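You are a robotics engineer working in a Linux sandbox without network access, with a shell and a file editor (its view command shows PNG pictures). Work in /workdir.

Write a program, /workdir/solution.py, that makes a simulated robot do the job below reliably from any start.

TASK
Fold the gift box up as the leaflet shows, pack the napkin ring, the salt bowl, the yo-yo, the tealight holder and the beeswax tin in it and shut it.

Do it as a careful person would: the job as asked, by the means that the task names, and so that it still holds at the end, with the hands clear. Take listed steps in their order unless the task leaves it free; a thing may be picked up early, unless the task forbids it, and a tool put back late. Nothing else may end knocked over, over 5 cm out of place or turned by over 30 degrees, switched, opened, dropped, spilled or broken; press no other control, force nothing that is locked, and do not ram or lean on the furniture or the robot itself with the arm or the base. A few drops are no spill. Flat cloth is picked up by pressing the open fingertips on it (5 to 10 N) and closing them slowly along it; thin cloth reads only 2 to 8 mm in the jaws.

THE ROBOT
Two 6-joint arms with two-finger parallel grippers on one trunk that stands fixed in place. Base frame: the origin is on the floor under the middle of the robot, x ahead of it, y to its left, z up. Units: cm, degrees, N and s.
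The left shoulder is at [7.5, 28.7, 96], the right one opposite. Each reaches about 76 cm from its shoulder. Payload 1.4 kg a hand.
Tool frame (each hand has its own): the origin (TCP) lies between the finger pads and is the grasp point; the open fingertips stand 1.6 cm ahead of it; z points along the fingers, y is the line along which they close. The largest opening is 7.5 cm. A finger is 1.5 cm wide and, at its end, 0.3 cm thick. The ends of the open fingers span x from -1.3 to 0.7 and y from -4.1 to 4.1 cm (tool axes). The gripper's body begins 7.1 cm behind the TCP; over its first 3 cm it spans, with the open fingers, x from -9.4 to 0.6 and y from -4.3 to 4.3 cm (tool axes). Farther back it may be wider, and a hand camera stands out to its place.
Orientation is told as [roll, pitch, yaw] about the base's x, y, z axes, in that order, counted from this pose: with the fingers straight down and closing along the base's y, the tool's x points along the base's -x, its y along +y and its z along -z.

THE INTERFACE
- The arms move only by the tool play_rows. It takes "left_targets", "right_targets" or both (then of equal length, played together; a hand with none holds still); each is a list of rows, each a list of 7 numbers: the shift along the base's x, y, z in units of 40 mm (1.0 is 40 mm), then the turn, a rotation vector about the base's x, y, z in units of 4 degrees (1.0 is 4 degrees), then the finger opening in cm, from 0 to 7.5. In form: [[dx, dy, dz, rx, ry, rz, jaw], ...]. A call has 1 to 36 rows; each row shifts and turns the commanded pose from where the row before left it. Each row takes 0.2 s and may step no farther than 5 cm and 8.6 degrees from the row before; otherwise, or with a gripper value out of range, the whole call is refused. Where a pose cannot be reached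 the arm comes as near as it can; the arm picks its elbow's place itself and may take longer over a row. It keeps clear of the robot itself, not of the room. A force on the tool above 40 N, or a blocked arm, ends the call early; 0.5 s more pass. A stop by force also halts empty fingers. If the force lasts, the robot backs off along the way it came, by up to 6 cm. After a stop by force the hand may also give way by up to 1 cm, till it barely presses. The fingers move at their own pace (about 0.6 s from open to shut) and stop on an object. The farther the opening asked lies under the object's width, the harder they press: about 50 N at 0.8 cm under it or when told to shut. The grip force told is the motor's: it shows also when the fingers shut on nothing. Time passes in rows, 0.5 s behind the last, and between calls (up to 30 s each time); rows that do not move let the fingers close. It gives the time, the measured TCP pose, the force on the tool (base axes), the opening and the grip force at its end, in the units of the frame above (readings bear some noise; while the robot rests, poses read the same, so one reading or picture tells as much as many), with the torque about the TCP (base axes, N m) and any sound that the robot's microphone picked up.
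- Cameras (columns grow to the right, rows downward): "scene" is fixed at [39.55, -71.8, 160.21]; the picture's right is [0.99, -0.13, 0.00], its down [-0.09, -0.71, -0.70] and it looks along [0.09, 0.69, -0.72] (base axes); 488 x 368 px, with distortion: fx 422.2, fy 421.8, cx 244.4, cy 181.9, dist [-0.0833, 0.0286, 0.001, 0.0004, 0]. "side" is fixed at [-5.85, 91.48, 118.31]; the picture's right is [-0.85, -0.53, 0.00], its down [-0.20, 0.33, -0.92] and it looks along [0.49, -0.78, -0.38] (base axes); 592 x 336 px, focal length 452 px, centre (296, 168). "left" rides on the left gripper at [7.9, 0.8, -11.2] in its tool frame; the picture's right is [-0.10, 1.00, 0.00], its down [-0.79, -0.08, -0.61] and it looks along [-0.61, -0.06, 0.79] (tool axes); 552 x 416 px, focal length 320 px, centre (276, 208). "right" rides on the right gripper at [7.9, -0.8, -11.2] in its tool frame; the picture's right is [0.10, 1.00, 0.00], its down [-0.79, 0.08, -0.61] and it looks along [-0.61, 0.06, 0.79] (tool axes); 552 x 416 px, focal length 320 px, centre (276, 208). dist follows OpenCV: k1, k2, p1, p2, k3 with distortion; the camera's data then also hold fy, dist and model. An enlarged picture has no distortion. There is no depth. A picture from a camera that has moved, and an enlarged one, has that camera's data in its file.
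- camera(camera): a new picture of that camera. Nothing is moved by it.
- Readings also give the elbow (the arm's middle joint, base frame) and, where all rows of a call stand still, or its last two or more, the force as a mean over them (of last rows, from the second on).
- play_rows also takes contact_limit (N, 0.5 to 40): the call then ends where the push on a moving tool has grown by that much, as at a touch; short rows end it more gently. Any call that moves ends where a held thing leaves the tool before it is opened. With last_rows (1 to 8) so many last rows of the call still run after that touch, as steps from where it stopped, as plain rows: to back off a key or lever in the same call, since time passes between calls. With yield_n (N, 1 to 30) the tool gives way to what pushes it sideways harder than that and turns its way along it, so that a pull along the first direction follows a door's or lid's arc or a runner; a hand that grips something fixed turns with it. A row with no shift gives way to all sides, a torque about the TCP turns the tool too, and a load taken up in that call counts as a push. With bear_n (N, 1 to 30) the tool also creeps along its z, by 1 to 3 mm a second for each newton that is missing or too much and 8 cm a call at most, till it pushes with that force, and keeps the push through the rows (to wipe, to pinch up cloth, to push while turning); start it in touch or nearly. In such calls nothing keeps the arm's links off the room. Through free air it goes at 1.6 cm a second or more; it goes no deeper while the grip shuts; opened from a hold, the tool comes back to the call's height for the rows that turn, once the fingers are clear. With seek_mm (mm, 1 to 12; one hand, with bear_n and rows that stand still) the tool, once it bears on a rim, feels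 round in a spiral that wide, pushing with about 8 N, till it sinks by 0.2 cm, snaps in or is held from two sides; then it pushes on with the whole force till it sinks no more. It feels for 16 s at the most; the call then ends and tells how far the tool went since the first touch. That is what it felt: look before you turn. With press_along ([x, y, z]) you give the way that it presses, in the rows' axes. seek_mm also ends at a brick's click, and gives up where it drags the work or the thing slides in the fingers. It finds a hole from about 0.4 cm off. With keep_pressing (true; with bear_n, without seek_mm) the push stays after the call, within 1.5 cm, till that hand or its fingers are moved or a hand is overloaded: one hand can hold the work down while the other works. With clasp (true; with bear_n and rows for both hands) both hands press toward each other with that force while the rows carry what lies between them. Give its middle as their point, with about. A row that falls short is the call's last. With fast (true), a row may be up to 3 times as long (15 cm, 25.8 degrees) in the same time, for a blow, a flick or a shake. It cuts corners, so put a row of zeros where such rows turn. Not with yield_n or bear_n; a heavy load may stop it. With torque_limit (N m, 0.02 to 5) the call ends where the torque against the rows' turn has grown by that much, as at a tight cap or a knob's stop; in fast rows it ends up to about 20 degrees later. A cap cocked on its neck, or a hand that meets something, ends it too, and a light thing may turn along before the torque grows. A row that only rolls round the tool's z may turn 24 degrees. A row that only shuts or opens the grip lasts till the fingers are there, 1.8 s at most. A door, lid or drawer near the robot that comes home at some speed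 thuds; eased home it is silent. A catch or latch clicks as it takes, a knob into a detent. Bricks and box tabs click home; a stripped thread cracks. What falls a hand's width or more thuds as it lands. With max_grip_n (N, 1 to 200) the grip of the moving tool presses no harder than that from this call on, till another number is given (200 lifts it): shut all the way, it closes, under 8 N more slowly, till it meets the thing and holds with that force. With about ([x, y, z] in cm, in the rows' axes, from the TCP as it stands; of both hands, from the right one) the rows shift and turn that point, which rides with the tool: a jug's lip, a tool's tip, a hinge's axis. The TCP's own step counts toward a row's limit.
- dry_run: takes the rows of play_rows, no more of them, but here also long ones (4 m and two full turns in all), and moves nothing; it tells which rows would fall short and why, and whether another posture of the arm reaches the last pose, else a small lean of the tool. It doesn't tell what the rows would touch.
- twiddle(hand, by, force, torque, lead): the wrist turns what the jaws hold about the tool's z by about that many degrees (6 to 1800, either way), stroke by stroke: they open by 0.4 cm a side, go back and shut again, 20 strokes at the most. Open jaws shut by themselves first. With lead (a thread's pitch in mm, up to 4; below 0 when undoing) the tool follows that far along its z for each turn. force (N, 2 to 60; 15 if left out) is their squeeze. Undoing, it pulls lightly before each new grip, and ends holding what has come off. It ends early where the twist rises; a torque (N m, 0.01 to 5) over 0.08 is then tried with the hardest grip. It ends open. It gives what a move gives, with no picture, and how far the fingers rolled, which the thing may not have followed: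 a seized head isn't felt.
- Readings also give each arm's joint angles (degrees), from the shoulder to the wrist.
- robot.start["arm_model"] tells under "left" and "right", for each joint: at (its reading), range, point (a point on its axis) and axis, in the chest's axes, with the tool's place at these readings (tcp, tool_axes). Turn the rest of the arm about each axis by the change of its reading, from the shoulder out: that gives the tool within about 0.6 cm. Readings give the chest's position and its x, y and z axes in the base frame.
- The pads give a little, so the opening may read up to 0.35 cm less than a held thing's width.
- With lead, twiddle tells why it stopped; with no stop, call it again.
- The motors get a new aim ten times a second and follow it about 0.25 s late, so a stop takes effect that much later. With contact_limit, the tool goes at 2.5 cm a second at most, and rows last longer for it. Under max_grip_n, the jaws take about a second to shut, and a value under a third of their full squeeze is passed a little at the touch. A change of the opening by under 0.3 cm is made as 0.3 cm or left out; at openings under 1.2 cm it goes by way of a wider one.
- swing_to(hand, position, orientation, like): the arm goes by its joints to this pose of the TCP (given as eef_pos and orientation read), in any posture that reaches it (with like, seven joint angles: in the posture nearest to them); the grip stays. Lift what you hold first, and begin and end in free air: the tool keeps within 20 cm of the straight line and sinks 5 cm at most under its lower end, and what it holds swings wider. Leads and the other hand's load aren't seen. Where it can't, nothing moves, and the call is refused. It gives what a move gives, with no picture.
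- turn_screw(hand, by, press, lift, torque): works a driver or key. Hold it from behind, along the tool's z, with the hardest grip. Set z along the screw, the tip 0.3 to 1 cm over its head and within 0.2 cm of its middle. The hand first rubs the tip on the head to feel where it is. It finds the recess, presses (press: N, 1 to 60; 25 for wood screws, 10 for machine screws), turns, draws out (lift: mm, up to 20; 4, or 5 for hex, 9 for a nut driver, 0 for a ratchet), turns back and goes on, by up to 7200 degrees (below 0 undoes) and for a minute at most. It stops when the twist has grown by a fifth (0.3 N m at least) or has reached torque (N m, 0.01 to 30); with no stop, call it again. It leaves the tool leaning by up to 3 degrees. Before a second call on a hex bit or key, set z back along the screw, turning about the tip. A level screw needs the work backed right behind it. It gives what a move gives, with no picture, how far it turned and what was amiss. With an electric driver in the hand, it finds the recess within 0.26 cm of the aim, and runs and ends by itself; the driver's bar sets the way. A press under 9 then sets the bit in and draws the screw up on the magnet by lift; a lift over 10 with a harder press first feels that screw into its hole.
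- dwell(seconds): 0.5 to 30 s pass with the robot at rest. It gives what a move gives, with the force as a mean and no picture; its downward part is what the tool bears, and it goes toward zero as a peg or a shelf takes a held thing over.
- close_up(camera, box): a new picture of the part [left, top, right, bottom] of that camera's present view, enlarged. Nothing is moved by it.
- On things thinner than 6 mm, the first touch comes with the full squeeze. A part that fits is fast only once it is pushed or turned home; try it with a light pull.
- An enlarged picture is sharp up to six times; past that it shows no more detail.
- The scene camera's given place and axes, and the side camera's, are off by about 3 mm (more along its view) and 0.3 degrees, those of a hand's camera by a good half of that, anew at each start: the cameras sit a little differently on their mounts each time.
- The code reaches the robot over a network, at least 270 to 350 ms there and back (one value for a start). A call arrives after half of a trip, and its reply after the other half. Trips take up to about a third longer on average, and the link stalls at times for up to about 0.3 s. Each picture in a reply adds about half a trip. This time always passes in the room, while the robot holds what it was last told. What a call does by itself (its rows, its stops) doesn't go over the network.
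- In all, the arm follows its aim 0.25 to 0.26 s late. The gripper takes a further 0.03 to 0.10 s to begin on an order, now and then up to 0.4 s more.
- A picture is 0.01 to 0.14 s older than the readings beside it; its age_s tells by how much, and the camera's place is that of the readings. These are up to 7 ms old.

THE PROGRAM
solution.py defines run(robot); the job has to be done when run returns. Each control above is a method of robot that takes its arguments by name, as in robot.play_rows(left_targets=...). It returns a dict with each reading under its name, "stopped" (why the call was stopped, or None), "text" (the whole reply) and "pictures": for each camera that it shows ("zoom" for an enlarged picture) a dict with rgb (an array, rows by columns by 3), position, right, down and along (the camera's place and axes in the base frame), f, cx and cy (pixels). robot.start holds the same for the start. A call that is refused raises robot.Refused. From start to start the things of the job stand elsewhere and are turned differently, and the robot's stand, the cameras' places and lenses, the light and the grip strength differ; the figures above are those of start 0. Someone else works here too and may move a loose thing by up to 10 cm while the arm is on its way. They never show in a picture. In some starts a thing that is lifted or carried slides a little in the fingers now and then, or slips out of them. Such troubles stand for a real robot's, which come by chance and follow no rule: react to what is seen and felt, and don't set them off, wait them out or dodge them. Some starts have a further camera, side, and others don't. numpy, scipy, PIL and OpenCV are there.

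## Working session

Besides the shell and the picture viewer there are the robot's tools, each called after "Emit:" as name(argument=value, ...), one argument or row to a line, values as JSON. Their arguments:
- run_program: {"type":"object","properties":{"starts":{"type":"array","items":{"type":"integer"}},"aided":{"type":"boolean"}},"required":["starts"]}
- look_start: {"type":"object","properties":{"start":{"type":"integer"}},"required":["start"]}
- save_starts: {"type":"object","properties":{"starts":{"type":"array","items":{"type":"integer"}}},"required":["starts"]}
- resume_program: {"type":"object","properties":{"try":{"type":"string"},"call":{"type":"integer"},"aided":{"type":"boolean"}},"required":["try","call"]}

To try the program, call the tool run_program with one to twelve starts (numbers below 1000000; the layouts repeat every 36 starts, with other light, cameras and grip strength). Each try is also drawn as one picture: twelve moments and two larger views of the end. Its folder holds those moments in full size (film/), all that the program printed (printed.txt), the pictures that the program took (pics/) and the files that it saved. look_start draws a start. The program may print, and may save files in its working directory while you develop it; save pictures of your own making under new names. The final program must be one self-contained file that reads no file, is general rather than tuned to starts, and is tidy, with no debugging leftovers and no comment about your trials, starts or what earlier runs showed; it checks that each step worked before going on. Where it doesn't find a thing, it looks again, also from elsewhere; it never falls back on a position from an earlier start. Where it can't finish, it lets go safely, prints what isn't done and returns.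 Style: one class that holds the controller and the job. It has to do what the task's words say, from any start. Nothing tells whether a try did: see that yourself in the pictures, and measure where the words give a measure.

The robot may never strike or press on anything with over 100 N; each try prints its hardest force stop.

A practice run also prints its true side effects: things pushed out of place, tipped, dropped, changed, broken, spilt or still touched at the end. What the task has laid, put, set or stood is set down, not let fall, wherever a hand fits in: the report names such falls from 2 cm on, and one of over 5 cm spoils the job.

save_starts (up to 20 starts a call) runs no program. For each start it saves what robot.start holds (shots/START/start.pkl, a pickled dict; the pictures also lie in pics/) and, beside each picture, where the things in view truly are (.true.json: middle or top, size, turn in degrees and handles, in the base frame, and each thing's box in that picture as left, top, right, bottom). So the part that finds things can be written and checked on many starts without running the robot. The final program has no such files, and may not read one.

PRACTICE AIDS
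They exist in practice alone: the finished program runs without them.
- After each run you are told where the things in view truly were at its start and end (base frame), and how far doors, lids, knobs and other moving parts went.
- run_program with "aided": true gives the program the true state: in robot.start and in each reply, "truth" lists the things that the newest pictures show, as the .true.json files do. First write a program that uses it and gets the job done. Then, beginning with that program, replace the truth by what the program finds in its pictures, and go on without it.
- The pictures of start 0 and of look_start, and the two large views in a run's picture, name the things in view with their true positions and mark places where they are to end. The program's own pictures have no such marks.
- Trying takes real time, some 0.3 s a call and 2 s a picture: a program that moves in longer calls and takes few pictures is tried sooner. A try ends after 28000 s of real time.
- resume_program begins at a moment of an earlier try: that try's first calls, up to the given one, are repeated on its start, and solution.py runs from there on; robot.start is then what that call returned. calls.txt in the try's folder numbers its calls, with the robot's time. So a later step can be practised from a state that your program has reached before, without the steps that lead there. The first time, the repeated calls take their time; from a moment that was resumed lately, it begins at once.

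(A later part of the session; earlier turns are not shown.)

```bash
cd /workdir; wc -l src/*.py; cat src/5_gifts.py
```

```text
   373 src/1_geometry.py
   258 src/2_pictures.py
   302 src/3_control.py
   278 src/4_seeing.py
   139 src/5_gifts.py
   329 src/6_tray.py
   235 src/7_lid.py
    43 src/8_job.py
     4 src/9_run.py
  1961 total
    # ----------------------------------------------------------------------- handling the gifts

    def room(self, hand, poses, width, points):
        """How much room the arm has at each of these tool poses; below 0 it doesn't fit."""
        q, margin = joints(hand, poses)
        room = np.minimum(margin, self.motor_angles(hand, poses)[1] - 1) / 5
        fits = np.flatnonzero(room > 0)
        for part in np.array_split(fits, len(fits) // 100 + 1) if len(fits) else []:
            body, table, things, _ = self.clearance(hand, q[part], width, points).T
            room[part] = np.min([room[part], body - 1, 10 * table - 2, 3 * things], 0)
        return np.minimum(room, 2.5)

    def plan_grasp(self, hand, name, spots):
        """The best way to take a gift to one of the spots: tool axes, grip height, skew and spot; or None.

        A square gift may be taken a little askew: the jaws turn it as they close.
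        """
        place, gift = self.gifts.pop(name), GIFTS[name]
        points = self.obstacles()
        self.gifts[name] = place
        sides = (range(0, 360, 90), (0, -14, 14)) if 'square' in gift else (range(0, 360, 15), [0])
        azimuth, skew, dip, lean = np.array(list(itertools.product(*sides, range(40, 116, 5), (0, -12, 12)))).T
        R, height = pointing(azimuth, dip, 180) @ rx(lean), 0.6 + abs(lean) / 20
        grips, places = pose(R, np.outer(height, (0, 0, 1)) - TIP * R[:, :, 2]), place @ pose(rz(skew))
        room = np.minimum(self.room(hand, places @ grips, 7.5, points),
                          self.room(hand, places @ pose(R, (0, 0, 4) - (5 + TIP) * R[:, :, 2]), 7.5, points))
        cost = abs(dip - 78) / 40 + abs(lean) / 10 + abs(skew) / 7
        best, choice = -np.inf, None
        for i in sorted(np.flatnonzero(room > 0), key=lambda i: cost[i] - room[i])[:150]:
            if room[i] - cost[i] <= best:
                break
            there = np.minimum(self.room(hand, spots @ grips[i], gift['width'] + 0.6, points), room[i])
            wrist = abs(joints(hand, spots @ grips[i])[0] - joints(hand, places[i] @ grips[i])[0])[:, 5]
            merit = np.where((there > 0) & (wrist < 120), there - cost[i] - wrist / 300, -np.inf)
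            for j in np.argsort(-merit)[:3]:
                if merit[j] > best:
                    path = np.r_[self.carry_path(hand, places[i], spots[j]), [spots[j] @ pose(p=(0, 0, 7))]]
                    if self.room(hand, path @ grips[i], gift['width'], points).min() > 0:
                        best, choice = merit[j], (R[i], height[i], skew[i], spots[j])
        return choice

    def check_gift(self, view, name):
        """Tells from a close view whether the gift still stands where it was taken to be."""
        was, ignored = self.gifts[name], self.box_pixels(view)
        near = [xy for xy, looks in spot_things(view, ignored)
                if norm(xy - was[:2, 3]) < 3.5 and unlikeness(looks, name) < 4.5]
        if near:
            self.gifts[name] = fit_gift(view, ignored, name, near[0])
        elif abs(self.in_box(name)).max() > 8:
            self.find_gifts()
        moved = inv(was) @ self.gifts[name]
        turn = (yaw_of(moved) + 45) % 90 - 45 if 'square' in GIFTS[name] else 0
        self.gifts[name] = was @ pose(rz(turn), moved[:3, 3])
        return norm(moved[:3, 3]) < 1.2 and abs(turn) < 10

    def holds(self, hand, name):
        return abs(self.opening(hand) + 0.1 - GIFTS[name]['width']) < 0.55

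    def transfer(self, hand, name, R, height, skew, spot):
        """Takes a gift to the spot; tells whether it did."""
        width = GIFTS[name]['width']

        def get_ready():
            self.park(OTHER[hand])
            self.frame = self.gifts[name] @ pose(rz(skew))
            self.move(hand, Key(width=7.5, squeeze=0, tip=(0, 0)))
            return self.frame

        place, above = get_ready(), Key(R=R, at=(0, 0, 4) - 5 * R[:, 2])
        if R[2, 2] < -sin(58):
            self.travel(hand, above)
            view = self.shot(hand)
        else:
            view = self.view_of(hand, apply(place, turned((5, 0))), distance=26)
        if not self.check_gift(view, name):
            return False
        place = get_ready()
        self.travel(hand, above)
        self.move(hand, Key(R=R, at=(0, 0, 3.6)), Key(at=(0, 0, height), speed=0.6))
        self.carrier = hand
        self.move(hand, Key(width=width, squeeze=1.3, rows=3), hold=3, max_grip_n=25)
        if self.holds(hand, name):
            path = inv(place) @ self.carry_path(hand, place, spot) @ pose(R, (0, 0, height))
            self.move(hand, Key(by=(0, 0, 2), speed=1), *[Key(R=M[:3, :3], at=M[:3, 3]) for M in path])
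        if self.holds(hand, name):
            self.frame = spot
            self.move(hand, Key(at=(0, 0, height + 1.2), speed=1), Key(at=(0, 0, height), speed=0.3))
        arrived, self.carrier = self.holds(hand, name), None
        self.move(hand, Key(width=max(width, self.opening(hand)) + 0.7, squeeze=0, rows=3),
                  Key(rows=2), Key(by=(0, 0, 3), speed=1), Key(by=(0, 0, 4)))
        if arrived:
            self.gifts[name] = spot
        return arrived

    def carry_path(self, hand, here, there):
        """Poses that swing a gift round the shoulder between two places, over the gifts and the walls."""
        (x0, y0, z0), (x1, y1, z1) = here[:3, 3] - SHOULDER[hand], there[:3, 3] - SHOULDER[hand]
        sweep = atan2(y1, x1) - atan2(y0, x0)
        twist = sweep + (yaw_of(there @ inv(here)) - sweep + 180) % 360 - 180
        t = np.linspace(0, 1, int(max(np.hypot(x1 - x0, y1 - y0) / 1.7, abs(twist) / 5.5)) + 2)
        out = np.linspace((np.hypot(x0, y0), 0, z0 + 3.4), (np.hypot(x1, y1), 0, z1 + 3.4), len(t))
        at = apply(pose(rz(atan2(y0, x0) + t * sweep), SHOULDER[hand]), out)
        if self.folds:
            at[:, 2] += np.interp(abs(apply(inv(self.box), at)[:, :2]).max(1), (15, 19), (3.6, 0))
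        return pose(rz(t * twist) @ here[:3, :3], at)

    def make_room(self):
        """Sets aside the gifts that lie where the box is to pass, or too far off to pack.

        What only the left hand can reach, it sets down within reach of the right one.
        """
        needed = {'right': cKDTree(self.workspace()[:, :2]), 'left': cKDTree(box_points(self.box, self.folds)[:, :2])}
        cells = GRID[::2, ::2].reshape(-1, 2)
        margin = (CELL * ndimage.distance_transform_edt(self.bare))[::2, ::2].ravel()
        cells = cells[(margin > 4) & (cKDTree(self.backdrop[:, :2]).query(cells)[0] > 7) & (cells[:, 1] < 0)
                      & (abs(norm(cells - SHOULDER['right'][:2]) - 41.5) < 15.5)]

        def in_the_way(name):
            xy = self.gifts[name][:2, 3]
            return needed['right'].query(xy)[0] < 4.5 or not 24 < norm(xy - SHOULDER['right'][:2]) < 59

        def choices():
            for hand, name in itertools.product(HANDS[::-1], filter(in_the_way, self.gifts)):
                if (hand, name) in moved:
                    continue
                others = np.array([place[:2, 3] for other, place in self.gifts.items() if other != name])
                free = cells[(cKDTree(others).query(cells)[0] > 8.3) & (needed[hand].query(cells)[0] > 5.5)]
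                for x, y in sorted(free, key=lambda xy: norm((xy - (48, -12)) * (0.6, 1)))[:60:12]:
                    choice = self.plan_grasp(hand, name, on_table(x, y, np.arange(0, 360, 15)))
                    if choice:
                        yield hand, name, *choice

        moved = set()
        for _ in range(14):
            choice = next(choices(), None)
            if not choice:
                return
            if self.transfer(*choice):
                moved.add(choice[:2])
```

```bash
cd /workdir; cat src/1_geometry.py src/3_control.py
```

```text
"""Folds the gift box up from its flat blank, packs the five gifts in it and shuts it.

Lengths are in cm, angles in degrees, forces in N; poses are 4 x 4 matrices. The box frame lies
under the middle of the box's floor, with y toward the lid and z up.
"""
import contextlib
import itertools
import re
from types import SimpleNamespace

import cv2
import numpy as np
from scipy import ndimage
from scipy.optimize import least_squares, linear_sum_assignment
from scipy.spatial import cKDTree
from scipy.spatial.transform import Rotation


# ---------------------------------------------------------------------------------- geometry

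def sin(deg):
    return np.sin(np.radians(deg))


def cos(deg):
    return np.cos(np.radians(deg))


def atan2(y, x):
    return np.degrees(np.arctan2(y, x))


def norm(v):
    return np.linalg.norm(v, axis=-1)


def unit(v):
    return np.asarray(v, float) / (norm(v)[..., None] + 1e-12)


def spin(axis, deg):
    """Rotation about coordinate axis 0, 1 or 2; deg may be an array."""
    i, j = (axis + 1) % 3, (axis + 2) % 3
    R = np.zeros(np.shape(deg) + (3, 3))
    R[..., axis, axis] = 1
    R[..., i, i] = R[..., j, j] = cos(deg)
    R[..., j, i] = sin(deg)
    R[..., i, j] = -R[..., j, i]
    return R


def rx(deg):
    return spin(0, deg)


def ry(deg):
    return spin(1, deg)


def rz(deg):
    return spin(2, deg)


def from_vector(deg):
    return Rotation.from_rotvec(np.radians(deg)).as_matrix()


def to_vector(R):
    return np.degrees(Rotation.from_matrix(R).as_rotvec())


def pose(R=np.eye(3), p=(0, 0, 0)):
    M = np.zeros(np.broadcast_shapes(np.shape(R)[:-2], np.shape(p)[:-1]) + (4, 4))
    M[..., :3, :3], M[..., :3, 3], M[..., 3, 3] = R, p, 1
    return M


def inv(M):
    return np.linalg.inv(M)


def apply(M, points):
    return (M[..., :3, :3] @ np.asarray(points, float)[..., None])[..., 0] + M[..., :3, 3]


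def nudge(x):
    """The pose given by a shift and a rotation vector."""
    return pose(from_vector(x[3:6]), x[:3])


def offset(M):
    """The shift and the rotation vector of a pose."""
    return np.concatenate([M[..., :3, 3], to_vector(M[..., :3, :3])], -1)


def yaw_of(M):
    return atan2(M[1, 0], M[0, 0])


def axes(z, y):
    """The rotation with this z axis and a y axis as near as can be to the given one."""
    z = unit(z)
    x = unit(np.cross(y, z))
    return np.stack([x, np.cross(z, x), z], -1)


def pointing(azimuth, dip, roll):
    """Fingers toward the azimuth and dip below level; at roll 0 the hand's camera is on top."""
    return rz(azimuth) @ ry(dip) @ rx(roll) @ axes((1, 0, 0), (0, -1, 0))


def upright(flip, roll=0, pitch=0):
    """Fingers down and closing along x, then pitched about x and rolled about y."""
    return ry(roll) @ rx(pitch) @ axes((0, 0, -1), (flip, 0, 0))


def facing(hand, roll=0):
    """Fingers closing along x and slanting toward the other hand, so that both fit side by side."""
    return upright(SIGN[hand], roll, -30 * SIGN[hand])


def astride(yaw=0, lean=0, pitch=0):
    """Fingers down and closing along y, then turned about z, leant toward -x and pitched about x."""
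    return rx(pitch) @ ry(-lean) @ rz(90 + yaw) @ upright(1)


def segment_gap(a, b, c, d):
    """Distance between the segments ab and cd."""
    u, v, w = b - a, d - c, a - c
    uu, uv, vv, uw, vw = ((p * q).sum(-1) for p, q in ((u, u), (u, v), (v, v), (u, w), (v, w)))
    s = np.clip((uv * vw - vv * uw) / (uu * vv - uv * uv + 1e-9), 0, 1)
    t = np.clip((uv * s + vw) / (vv + 1e-9), 0, 1)
    s = np.clip((uv * t - uw) / (uu + 1e-9), 0, 1)
    return norm(w + s[..., None] * u - t[..., None] * v)


# ---------------------------------------------------------------------------------- the arms

HANDS = ('left', 'right')
OTHER = {'left': 'right', 'right': 'left'}
SIGN = {'left': 1, 'right': -1}
SHOULDER = {hand: np.array((5.99, 30 * g, 96)) for hand, g in SIGN.items()}
TABLE = 74.0
TIP = 1.35                                   # where the fingertips touch, ahead of the TCP
FINGERS_DOWN = np.diag([-1.0, 1, -1])
LOWEST = np.array([-148, -88, 22, -88, 2, -118.0])
HIGHEST = np.array([173, 118, 175, 88, 178, 118.0])
STIFFNESS = np.array([80, 80, 80, 10, 10, 10.0])                 # N m per radian
FRICTION_LAG = np.array([0.17, 0.36, 0.27, 0.21, 0.24, 0.24])    # how far each joint trails
MOUNT = {hand: pose(axes((-0.61, -0.06 * g, 0.791), (-0.787, -0.077 * g, -0.612)),
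                    (7.9, 0.8 * g, -11.25)) for hand, g in SIGN.items()}
# Calibration of one arm: 6 joint offsets, 4 sags under gravity, shoulder pose, camera mount.
USUAL_ERROR = np.r_[np.zeros(6), 0.06, 0.05, 0.45, 1.0, 0, 0, -0.2, 0, -1.3, 0, np.zeros(6)]
ERROR_SPREAD = np.r_[0.6, 1, 1, 2.5, 1.5, 3, 0.04, 0.1, 0.3, 0.4, 1, 0.5, 0.5, 0.2, 0.6, 0.2,
                     0.17, 0.17, 0.22, 0.17, 0.17, 0.17]
# Capsules round an arm: link, the two ends, radius. The last four are the fingers' edges.
CAPSULES = [(1, (0, 0, 0), (0, 0.4, 28.2), 7.4), (2, (0, 0, 6.6), (25.9, 0, 7.5), 3.7),
            (3, (-1, 0, 2), (7.3, 0, 7), 3.2), (3, (0.9, -1.1, 0.5), (0.9, 1.1, 0.5), 4.0),
            (6, (-4.5, 0, -16.8), (-4.5, 0, -13), 2.6), (6, (-1.2, 0, -13.8), (9.5, 0, -11.2), 0.6),
            (6, (-0.5, -4.8, -9), (-0.5, 4.8, -9), 0.5), (6, (-9, -4.6, -8.6), (-9, 4.6, -8.6), 0.3)]
CAPSULES += [(6, (0, 0, 1), (x, 2.3 * g, -5.8), 0.2) for g in (1, -1) for x in (0.6, -9)]
BASE_PLATE = np.array([list(itertools.product((x, x + 5), (y, y + 6), (79, 87)))
                       for x in (2, 7, 12) for y in range(-42, 42, 6)])
CAPSULE_LINK, CAPSULE_A, CAPSULE_B, RADIUS = map(np.array, zip(*CAPSULES))


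def links(hand, q):
    """Poses of the six links and of the tool at the joint angles q."""
    g = SIGN[hand]
    q = np.moveaxis(np.asarray(q, float), -1, 0)
    chain = [pose(rz(-g * q[0]), SHOULDER[hand])]
    for R, p in ((ry(q[1]), (2, 0, 0)), (ry(q[2] - 90), (0, 0, 26.4)), (ry(q[3]), (24.5, 0, 6)),
                 (rz(g * (q[4] - 90)), (7.4, 0, 0)), (rx(-g * q[5]), (0, 0, 0)),
                 (ry(90), (16.62, 0, -4.4))):
        chain.append(chain[-1] @ pose(R, p))
    return np.stack(chain, -3)


def tool(hand, q):
    return links(hand, q)[..., 6, :, :]


def joint_axes(hand, chain):
    g = SIGN[hand]
    local = np.array([(0, 0, -g), (0, 1, 0), (0, 1, 0), (0, 1, 0), (0, 0, g), (-g, 0, 0)], float)
    return (chain[..., :6, :3, :3] @ local[..., None])[..., 0]


def joints(hand, M):
    """Joint angles for a tool pose, and their least margin to a limit (below 0: out of reach)."""
    g = SIGN[hand]
    upper, fore = 26.4, np.hypot(24.5, 6)
    x, y, z = np.moveaxis(apply(M, (-4.4, 0, -16.62)) - SHOULDER[hand], -1, 0)
    turn = atan2(y, x)
    R = rz(-turn) @ M[..., :3, :3] @ ry(-90)
    swing = np.degrees(np.arcsin(np.clip(R[..., 1, 0], -1, 1)))
    dip = (atan2(-R[..., 2, 0], R[..., 0, 0]) + 90) % 360 - 90
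    R = rz(-swing) @ ry(-dip) @ R
    out, up = np.hypot(x, y) - 2 - 7.4 * cos(dip), z + 7.4 * sin(dip)
    reach = np.hypot(out, up)
    bend = np.degrees(np.arccos(np.clip((reach**2 - upper**2 - fore**2) / (2 * upper * fore), -1, 1)))
    lift = atan2(out, up) - atan2(fore * sin(bend), upper + fore * cos(bend))
    elbow = bend + atan2(6, 24.5)
    q = np.stack([-g * turn, lift, elbow, dip - lift - elbow + 90, 90 + g * swing,
                  -g * atan2(R[..., 2, 1], R[..., 1, 1])], -1)
    beyond = np.maximum(reach - upper - fore, 0)
    return q, np.minimum(q - LOWEST, HIGHEST - q).min(-1) - 8 * beyond


def bearing(hand, q, at, push):
    """The angles to command for the soft joints to stay at q while the point at pushes."""
    chain = links(hand, q)
    levers = np.cross(joint_axes(hand, chain), at[..., None, :] - chain[..., :6, :3, 3]) / 100
    return q + np.degrees((levers @ push[..., None])[..., 0] / STIFFNESS)


def true_tool(hand, q, error):
    """Where the tool really is when the motors read q, given the arm's calibration."""
    chain = links(hand, q)
    weights = np.array([1.3, 0.85, 0.5, 0.4, 0.8]) * 0.0981
    middles = apply(chain[..., 1:6, :, :], [(0, 0, 13), (12, 0, 5), (6, 0, 5), (0, 0, 0), (6, 0, 0)])
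    turn = joint_axes(hand, chain)
    bent = q + error[:6]
    for j in range(1, 5):
        lever = ((middles - chain[..., j, None, :3, 3]) * weights[:, None])[..., j - 1:, :].sum(-2)
        bent[..., j] += error[5 + j] * np.cross(lever, turn[..., j, :])[..., 2]
    return pose(p=SHOULDER[hand]) @ nudge(error[10:16]) @ pose(p=-SHOULDER[hand]) @ tool(hand, bent)


def true_camera(hand, q, error):
    return true_tool(hand, q, error) @ MOUNT[hand] @ nudge(error[16:])


def capsules(hand, q, width):
    """The two ends of each of the arm's capsules."""
    chain = links(hand, q)[..., CAPSULE_LINK, :, :]
    spread = np.outer([0] * 8 + [1, 1, -1, -1], (0, width / 2, 0))
    return apply(chain, CAPSULE_A + spread), apply(chain, CAPSULE_B + spread)


def body_gap(hand, a, b):
    """Clearance of an arm's capsules from the robot's body, and of its wrist from the shoulder's axis."""
    points = np.linspace(a[..., 2:, :], b[..., 2:, :], 9)
    beyond = np.stack([points[..., 0] - 16.3, abs(points[..., 2] - 82.85) - 3.45], -1)
    plate = (norm(np.maximum(beyond, 0)) + np.minimum(beyond.max(-1), 0)).min(0) - RADIUS[2:]
    mast = segment_gap(a, b, np.array((1.8, 0, 86)), np.array((1.8, 0, 150))) - RADIUS - 2
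    pedestal = segment_gap(a, b, SHOULDER[hand] - (0, 0, 10), SHOULDER[hand]) - RADIUS - 5.7
    upper = segment_gap(a, b, a[..., :1, :], b[..., :1, :]) - RADIUS - 4.8
    overhead = norm((a - SHOULDER[hand])[..., 3:4, :2]) - 6
    return np.concatenate([plate, mast[..., 1:], pedestal[..., 2:], upper[..., 3:], overhead], -1).min(-1)


def hand_gap(hand, M, width, points):
    """Clearance of the fingers, the gripper's body and its camera from a cloud of points."""
    local = (points - M[..., None, :3, 3]) @ M[..., :3, :3]
    x, y, z = np.moveaxis(local, -1, 0)
    back, out = TIP - z, abs(y) - width / 2
    finger = np.max([-out, 0.96 * (out - 0.3 - 0.27 * back), x - 0.6,
                     -0.77 * (x + 0.6 + 0.84 * back), -back, back - 8.7], 0)
    body = np.max([x - 0.6, -9.4 - x, abs(y) - 5.3, z + 7.1, -10.2 - z], 0)
    camera = norm(local - MOUNT[hand][:3, 3]) - 2
    return np.min([finger, body, camera], 0).min(-1)


# ----------------------------------------------------------------------------------- the box

THICKNESS = 0.3
WALL = 4.88
STANDING = 55                                # a side that has come up this far can be handled
FLANK = {-1: 'left', 1: 'right'}
END = {-1: 'front', 1: 'back'}


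def cut_panels():
    """For each panel: its parent, its hinge (a point, the axis, the way it folds), its outline."""
    def mirrored(*half):
        return list(half) + [(-x, y) for x, y in half[::-1]]

    panels = {
        'floor': (None, None, mirrored((9.15, -9.65), (9.15, 9.65))),
        'front': ('floor', (0, -9.65, 0, -1), mirrored((9.25, -14.57), (9.25, -9.65))),
        'top': ('front', (0, -14.57, 0, -1), mirrored((8.86, -15.24), (8.86, -14.57))),
        'inner': ('top', (0, -15.24, 0, -1), mirrored((8.58, -19.83), (8.86, -15.24))),
        'back': ('floor', (0, 9.65, 0, 1), mirrored((9.14, 9.65), (9.14, 14.55))),
        'lid': ('back', (0, 14.55, 0, 1), mirrored((8.74, 14.55), (8.74, 32.9))),
        'flap': ('lid', (0, 32.9, 0, 1), mirrored((8.22, 32.9), (7.04, 36.97)))}
    for g, flank in FLANK.items():
        for name, parent, hinge, outline in (
                ('side', 'floor', (9.15 * g, 0, 1, -g),
                 [(9.15, -9.33), (14.03, -9.33), (14.03, 9.33), (9.15, 9.33)]),
                ('front ear', f'{flank} side', (0, -9.33, 0, -1),
                 [(9.46, -9.33), (9.46, -15.21), (12.83, -15.21), (13.84, -13.19), (13.84, -9.33)]),
                ('back ear', f'{flank} side', (0, 9.33, 0, 1),
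                 [(13.84, 9.33), (13.84, 13.02), (12.84, 15.04), (9.45, 15.04), (9.45, 9.33)]),
                ('wing', 'lid', (8.7 * g, 0, 1, -g),
                 [(8.74, 15.18), (9.97, 15.64), (11.19, 16.83), (12.79, 19.66), (12.79, 30.66),
                  (8.74, 32.24)]),
                ('tab', 'inner', (0, 0, 0, 1),
                 [(3.3, -19.83), (3.5, -20.12), (6.5, -20.12), (6.7, -19.83)])):
            panels[f'{flank} {name}'] = (parent, hinge, [(g * x, y) for x, y in outline])
    return panels


def sample_panels():
    """Rows of (panel, x, y, ...) for the panels' corners, their edges (with direction), their faces."""
    corners, edges, faces = [], [], []
    for k, (_, _, outline) in enumerate(PANELS.values()):
        outline = np.array(outline, np.float32)
        corners += [(k, x, y, z) for x, y in outline for z in (0, THICKNESS)]
        for a, b in zip(outline, np.roll(outline, -1, 0)):
            count = int(norm(b - a) / 0.45)
            edges += [(k, *(a + (i + 0.5) / count * (b - a)), 0, *unit(b - a), 0) for i in range(count)]
        spans = [np.linspace(lo, hi, int((hi - lo) / 1.5) + 2)
                 for lo, hi in zip(outline.min(0), outline.max(0))]
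        faces += [(k, x, y, THICKNESS / 2) for x, y in itertools.product(*spans)
                  if cv2.pointPolygonTest(outline, (float(x), float(y)), True) > -0.5]
    return [(np.array(rows)[:, 0].astype(int), np.array(rows)[:, 1:]) for rows in (corners, edges, faces)]


PANELS = cut_panels()
TRAY = {name: 90 for name in PANELS if name.endswith(('side', 'ear', 'front', 'top', 'inner'))}
INDEX = {name: k for k, name in enumerate(PANELS)}
(CORNER_PANEL, CORNERS), (EDGE_PANEL, EDGES), (FACE_PANEL, FACES) = sample_panels()


def panel_poses(folds):
    """For each panel, the pose that takes it from the flat blank to its folded place."""
    poses = [np.eye(4)]
    for name, (parent, (x, y, axis, way), _) in list(PANELS.items())[1:]:
        R, pivot = spin(axis, way * folds.get(name, 0)), np.array((x, y, THICKNESS / 2))
        poses.append(poses[INDEX[parent]] @ pose(R, pivot - R @ pivot))
    return np.array(poses)


def on_table(x, y, yaw=0):
    return pose(rz(yaw), (x, y, TABLE))


def station(x, y, yaw, tilt=0):
    """The pose of the tray when it rests on its front edge, with that edge's middle at x, y."""
    return on_table(x, y, yaw) @ pose(rx(tilt)) @ pose(p=(0, 9.8, 0))


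def box_points(box, folds):
    return apply(box @ panel_poses(folds)[FACE_PANEL], FACES)


# --------------------------------------------------------------------------------- the gifts

def turned(*profile):
    return np.array([(r * cos(a), r * sin(a), z) for r, z in profile for a in range(0, 360, 20)])


# For each gift, in the order of packing: its width, the hull of what shows against the table, its
# looks and how much they vary. Looks are the logs of red over green, of green over blue and of
# green, all taken against the table's colour, and the area covered.
GIFTS = {
    'napkin ring': dict(width=4.5, hull=turned((2.1, 0), (2.3, 1.2), (2.1, 2.4)),
                        looks=(0.38, 0.35, -0.13, 23), vary=(0.09, 0.08, 0.2, 9)),
    'tealight holder': dict(width=5.4, square=True,
                            hull=np.array(list(itertools.product((-2.7, 2.7), (-2.7, 2.7), (0, 2.4)))),
< truncated lines 362-383 >
...finger: -1, 1, or 0 for midway), width (the opening) and squeeze (how far under it the jaws are
    sent); and its pace: speed (cm a row), turn (degrees a row) and rows (the least number).
    """

    def __init__(self, robot):
        self.robot = robot
        self.reply = robot.start
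        self.frame = np.eye(4)
        self.error = {hand: USUAL_ERROR.copy() for hand in HANDS}
        self.command = {hand: self.reading(hand) for hand in HANDS}
        self.aim, self.sent, self.posture = {}, {}, {}
        self.heading = {hand: np.zeros(6) for hand in HANDS}
        self.heard = []
        for hand in HANDS:
            self.adopt(hand)
        self.colours = {}
        self.box = None
        self.folds = {}
        self.gifts = {}
        self.packed = set()
        self.carrier = None
        self.tray_held = False
        self.bare = self.edge = None
        self.backdrop = np.array(list(itertools.product([52], range(-24, 57, 3), range(74, 105, 3))))

    # -------------------------------------------------------------------------------- moving

    def reading(self, hand):
        turn = Rotation.from_euler('xyz', self.reply[hand + '_orientation'], degrees=True)
        return pose(turn.as_matrix() @ FINGERS_DOWN, self.reply[hand + '_eef_pos'])

    def angles(self, hand):
        return joints(hand, self.reading(hand))[0]

    def opening(self, hand):
        return float(np.clip(self.reply[hand + '_gripper_width'], 0, 7.5))

    def place_of(self, hand):
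        return true_tool(hand, self.angles(hand), self.error[hand])

    def adopt(self, hand):
        """Takes where the hand is as where it is meant to be; a grip is kept."""
        width = self.opening(hand)
        squeeze = 1.3 * (self.reply[hand + '_gripper_force'] > 4)
        self.aim[hand] = dict(pose=self.place_of(hand), width=width, squeeze=squeeze, tip=(0, 0), push=np.zeros(3))
        self.posture[hand] = self.angles(hand)
        self.sent[hand] = (self.reading(hand), max(width - squeeze, 0))

    def motor_angles(self, hand, wanted):
        """What the motors have to read for the tool truly to be at the wanted pose."""
        asked = wanted
        for _ in range(3):
            got = true_tool(hand, joints(hand, asked)[0], self.error[hand])
            asked = pose(wanted[..., :3, :3] @ inv(got[..., :3, :3]) @ asked[..., :3, :3],
                         (asked + wanted - got)[..., :3, 3])
        return joints(hand, asked)

    @staticmethod
    def tip_point(tip, width):
        return np.array((tip[0], tip[1] * width / 2, TIP))

    def resolve(self, aim, key):
        """The aim that a key leads to from the given one."""
        new = {**aim, **{name: key[name] for name in ('width', 'squeeze', 'tip') if name in key}}
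        turn = self.frame[:3, :3]
        R = turn @ key['R'] if 'R' in key else aim['pose'][:3, :3]
        at = apply(aim['pose'], self.tip_point(new['tip'], aim['width'])) + turn @ key.get('by', (0, 0, 0))
        if 'at' in key:
            at = apply(self.frame, key['at'])
        new['pose'] = pose(R, at - R @ self.tip_point(new['tip'], new['width']))
        if 'push' in key:
            new['push'] = turn @ key['push']
        return new

    @staticmethod
    def rows_needed(start, end, key):
        step = offset(inv(start['pose']) @ end['pose'])
        return int(np.ceil(max(norm(step[:3]) / key.get('speed', 2), norm(step[3:]) / key.get('turn', 6),
                               norm(end['push'] - start['push']) / 3, key.get('rows', 1)) - 1e-6))

    def target(self, hand, start, end, share):
        """The pose and opening to command this far between two aims.

        The soft joints are led by what the push will bend them and by what friction holds back.
        """
        def mix(a, b):
            return a + share * (b - a)

        tips = [self.tip_point(end['tip'], aim['width']) for aim in (start, end)]
        R = start['pose'][:3, :3]
        R = R @ from_vector(share * to_vector(R.T @ end['pose'][:3, :3]))
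        at = mix(apply(start['pose'], tips[0]), apply(end['pose'], tips[1]))
        q, margin = self.motor_angles(hand, pose(R, at - R @ mix(*tips)))
        if margin < -15:
            raise RuntimeError(f"the {hand} hand can't reach")
        q = np.clip(bearing(hand, q, at, mix(start['push'], end['push'])), LOWEST, HIGHEST)
        self.heading[hand] = np.clip(self.heading[hand] + (q - self.posture[hand]) / 0.08, -1, 1)
        self.posture[hand] = q
        jaw = float(np.clip(mix(start['width'], end['width']) - end['squeeze'], 0, 7.5))
        if abs(jaw - self.sent[hand][1]) < 0.299 and 0 < jaw < 7.5:
            jaw = self.sent[hand][1]
        self.sent[hand] = (tool(hand, q + FRICTION_LAG * self.heading[hand]), jaw)
        return self.sent[hand]

    def row(self, hand, goal, jaw):
        """The row that takes the commanded pose to the goal, rounded as the robot rounds it."""
        now = self.command[hand]
        shift, turn = goal[:3, 3] - now[:3, 3], to_vector(goal[:3, :3] @ now[:3, :3].T)
        shift = np.round(shift * 4.9 / max(norm(shift), 4.9), 2)
        turn = np.round(turn * 8.4 / max(norm(turn), 8.4), 1)
        self.command[hand] = pose(from_vector(turn) @ now[:3, :3], now[:3, 3] + shift)
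        return np.r_[shift / 4, turn / 4, jaw].tolist()

    def send(self, targets, **limits):
        """Makes one call; tells why it was stopped or fell short, if it did."""
        rows = {hand + '_targets': [self.row(hand, *t) for t in targets[hand]] for hand in targets}
        self.reply = self.robot.play_rows(**rows, **limits)
        self.heard += re.findall(r'\w+', str(self.reply.get('heard') or ''))
        trouble = self.reply['stopped']
        for hand in HANDS:
            if self.reply['stopped'] or f'{hand} hand out of reach' in self.reply['text']:
                short = offset(inv(self.command[hand]) @ self.reading(hand))
                self.command[hand] = self.reading(hand)
                if norm(short[:3]) > 2.5 or norm(short[3:]) > 10:
                    trouble = trouble or f'the {hand} hand falls short'
        return trouble

    def play(self, targets, **limits):
        """Plays the targets, call by call. Card slipping from the jaws is no reason to stop."""
        done, count = 0, len(next(iter(targets.values())))
        while done < count:
            stopped = self.send({hand: targets[hand][done:done + 36] for hand in targets}, **limits)
            if not stopped:
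                done += 36
                continue
            if 'left the tool' not in stopped:
                raise RuntimeError(stopped.split(';')[0])
            row = re.search(r'row (\d+)', stopped)
            done += max(int(row[1]) - 1, 1) if row else 1
            for idle in set(HANDS) - set(targets):
                self.send({idle: [self.sent[idle]]})

    def move_both(self, paths, hold=0, **limits):
        """Moves the hands through their lists of keys in step, then holds for so many rows."""
        targets = {hand: [] for hand in paths}
        try:
            for keys in itertools.zip_longest(*paths.values(), fillvalue={}):
                ends = {hand: self.resolve(self.aim[hand], key) for hand, key in zip(paths, keys)}
                count = max(self.rows_needed(self.aim[h], ends[h], key) for h, key in zip(paths, keys))
                for hand, i in itertools.product(paths, range(1, count + 1)):
                    targets[hand].append(self.target(hand, self.aim[hand], ends[hand], i / count))
                self.aim.update(ends)
            self.play({hand: rows + rows[-1:] * hold for hand, rows in targets.items()}, **limits)
        except (RuntimeError, self.robot.Refused):
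            for hand in HANDS:
                self.adopt(hand)
            raise

    def move(self, hand, *keys, **options):
        self.move_both({hand: keys}, **options)

    def wait(self, seconds):
        self.reply = self.robot.dwell(seconds=seconds)

    def touch_down(self, hand, at, force):
        """Sets the tip down gently from above, then bears on it."""
        self.move(hand, Key(at=np.add(at, (0, 0, 1))), Key(by=(0, 0, -1.2), speed=0.4),
                  Key(at=at, push=(0, 0, -force)))

    def let_go(self, hand):
        """Eases off, opens a little and withdraws upward."""
        up = self.frame[2, :3]
        width = self.opening(hand)
        self.tray_held &= hand == 'left'
        self.move(hand, Key(push=(0, 0, 0)), Key(by=0.3 * up),
                  Key(tip=(0, 0), width=min(width + 3, 7.5), squeeze=0, rows=3), Key(by=7 * up))

    def free_hands(self):
        """Sets down whatever is held, lets go of it and withdraws."""
        for hand in HANDS:
            with contextlib.suppress(RuntimeError, self.robot.Refused):
                if self.aim[hand]['squeeze'] and self.carrier == hand:
                    self.frame = np.eye(4)
                    height = self.place_of(hand)[2, 3] - TABLE - TIP
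                    self.move(hand, Key(by=(0, 0, 0.5 - height), speed=0.4), contact_limit=6)
                elif hand == 'right' and self.tray_held:
                    self.bring_tray(*self.last_station(), 0)
            with contextlib.suppress(RuntimeError, self.robot.Refused):
                q = joints(hand, self.place_of(hand))[0]
                if self.clearance(hand, q[None], self.opening(hand), self.obstacles())[0, 1:3].min() < 2:
                    self.let_go(hand)
        self.carrier = None

    def obstacles(self):
        """A cloud of points on all that stands on the table."""
        rim = np.array([(3 * cos(a), 3 * sin(a), 2.5) for a in range(0, 360, 45)] + [(0, 0, 2.5)])
        clouds = [self.backdrop] + [apply(place, rim) for place in self.gifts.values()]
        return np.vstack(clouds if self.box is None else clouds + [box_points(self.box, self.folds)])

    def clearance(self, hand, q, width, points):
        """For each posture, its gaps to the robot's body, the table, the points and the other arm."""
        a, b = capsules(hand, q, width)
        other = OTHER[hand]
        c, d = capsules(other, joints(other, self.aim[other]['pose'])[0], self.opening(other))
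        arms = segment_gap(a[:, :, None], b[:, :, None], c, d) - RADIUS[:, None] - RADIUS
        thin = points[::4]
        wrist = segment_gap(a[:, 1:6, None], b[:, 1:6, None], thin, thin) - RADIUS[1:6, None]
        things = np.minimum(wrist.min((1, 2)), hand_gap(hand, tool(hand, q), width, points))
        table = (np.minimum(a, b)[..., 2] - RADIUS).min(1) - TABLE
        return np.stack([body_gap(hand, a, b), table, things, arms.min((1, 2))], 1)

    def plan(self, hand, start, goal, width):
        """A list of postures that leads clear of everything from the start to the goal."""
        points = self.obstacles()
        ends = self.clearance(hand, np.array([start, goal]), width, points)
        needed = np.minimum(ends.min(0) - 0.3, (2.5, 5.5, 2, 3.5))

        def line(a, b, step):
            return np.linspace(a, b, int(abs(b - a).max() / step) + 2)

        def free(a, b):
            return all((self.clearance(hand, line(a, b, step), width, points) >= needed).all()
                       for step in (15, 2.5))

        def nearest(tree, q):
            return min(tree, key=lambda branch: norm(branch[-1] - q))

        random = np.random.default_rng(0)
        trees, way = ([[start]], [[goal]]), [start, goal] if free(start, goal) else None
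        for i in range(0 if way else 2500):
            guess = (start + goal) / 2 + random.normal(size=6) * min(10 + i, 50)
            guess = np.clip(guess, LOWEST + 9, HIGHEST - 9)
            branch = nearest(trees[i % 2], guess)
            guess = branch[-1] + (guess - branch[-1]) * 20 / max(abs(guess - branch[-1]).max(), 20)
            if free(branch[-1], guess):
                trees[i % 2].append(branch + [guess])
                meeting = nearest(trees[1 - i % 2], guess)
                if free(meeting[-1], guess):
                    way = (branch + [guess] + meeting[::-1])[::-1 if i % 2 else 1]
                    break
        if not way:
            raise RuntimeError(f'the {hand} arm finds no free way')
        postures = []
        while len(way) > 1:
            j = next(j for j in range(len(way) - 1, 0, -1) if j == 1 or free(way[0], way[j]))
            postures += list(line(way[0], way[j], 6)[1:])
            way = way[j:]
        return postures

    def travel(self, hand, key):
        """Takes the hand through free air to a key."""
        aim, goal = self.aim[hand], self.resolve(self.aim[hand], key)
        end, margin = joints(hand, goal['pose'])
        if margin < -4:
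            raise RuntimeError(f"the {hand} hand can't reach")
        way = self.plan(hand, joints(hand, aim['pose'])[0], end, aim['width'])
        keys = [Key(R=M[:3, :3], at=apply(M, (0, 0, TIP)), tip=(0, 0), speed=4.5, turn=8.3)
                for M in inv(self.frame) @ tool(hand, np.array(way))]
        self.move(hand, *keys[:-1], Key(keys[-1], rows=3), key)
        asked = self.sent[hand][0]
        astray = offset(inv(asked) @ self.reading(hand))
        if norm(astray[:3]) > 0.9 or norm(astray[3:]) > 2:
            turn = Rotation.from_matrix(asked[:3, :3] @ FINGERS_DOWN).as_euler('xyz', degrees=True)
            self.reply = self.robot.swing_to(hand=hand, position=asked[:3, 3].tolist(),
                                             orientation=turn.tolist(),
                                             like=np.insert(self.posture[hand], 2, 0).tolist())
            self.command[hand] = asked

    def take_posture(self, hand, q, **jaws):
        M = inv(self.frame) @ tool(hand, q)
        self.travel(hand, Key(R=M[:3, :3], at=apply(M, (0, 0, TIP)), tip=(0, 0), **jaws))

    def park(self, hand):
        """Takes the arm out of the other one's way."""
        rest = np.array((-35.0, 5, 90, 65, 90, 0))
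        if abs(joints(hand, self.aim[hand]['pose'])[0] - rest).max() > 10:
            self.take_posture(hand, rest)

    def ease(self, hand, keys):
        """How much room the arm has at the tightest of these keys; the fingers may touch things."""
        aims = list(itertools.accumulate(keys, self.resolve, initial=self.aim[hand]))[1:]
        poses = np.array([aim['pose'] for aim in aims])
        q, margin = joints(hand, poses)
        if margin.min() < -5:
            return margin.min() / 4
        a, b = capsules(hand, q, aims[0]['width'])
        points = self.obstacles()[::2]
        things = segment_gap(a[:, 1:6, None], b[:, 1:6, None], points, points) - RADIUS[1:6, None]
        table = np.minimum(a, b)[:, :6, 2] - RADIUS[:6] - TABLE
        q, margin = self.motor_angles(hand, poses)
        q = np.r_[q, bearing(hand, q, poses[:, :3, 3], np.array([aim['push'] for aim in aims]))]
        body = body_gap(hand, *capsules(hand, q, aims[0]['width']))
        return min(margin.min() / 4, body.min() - 0.7, things.min(), table.min())
```

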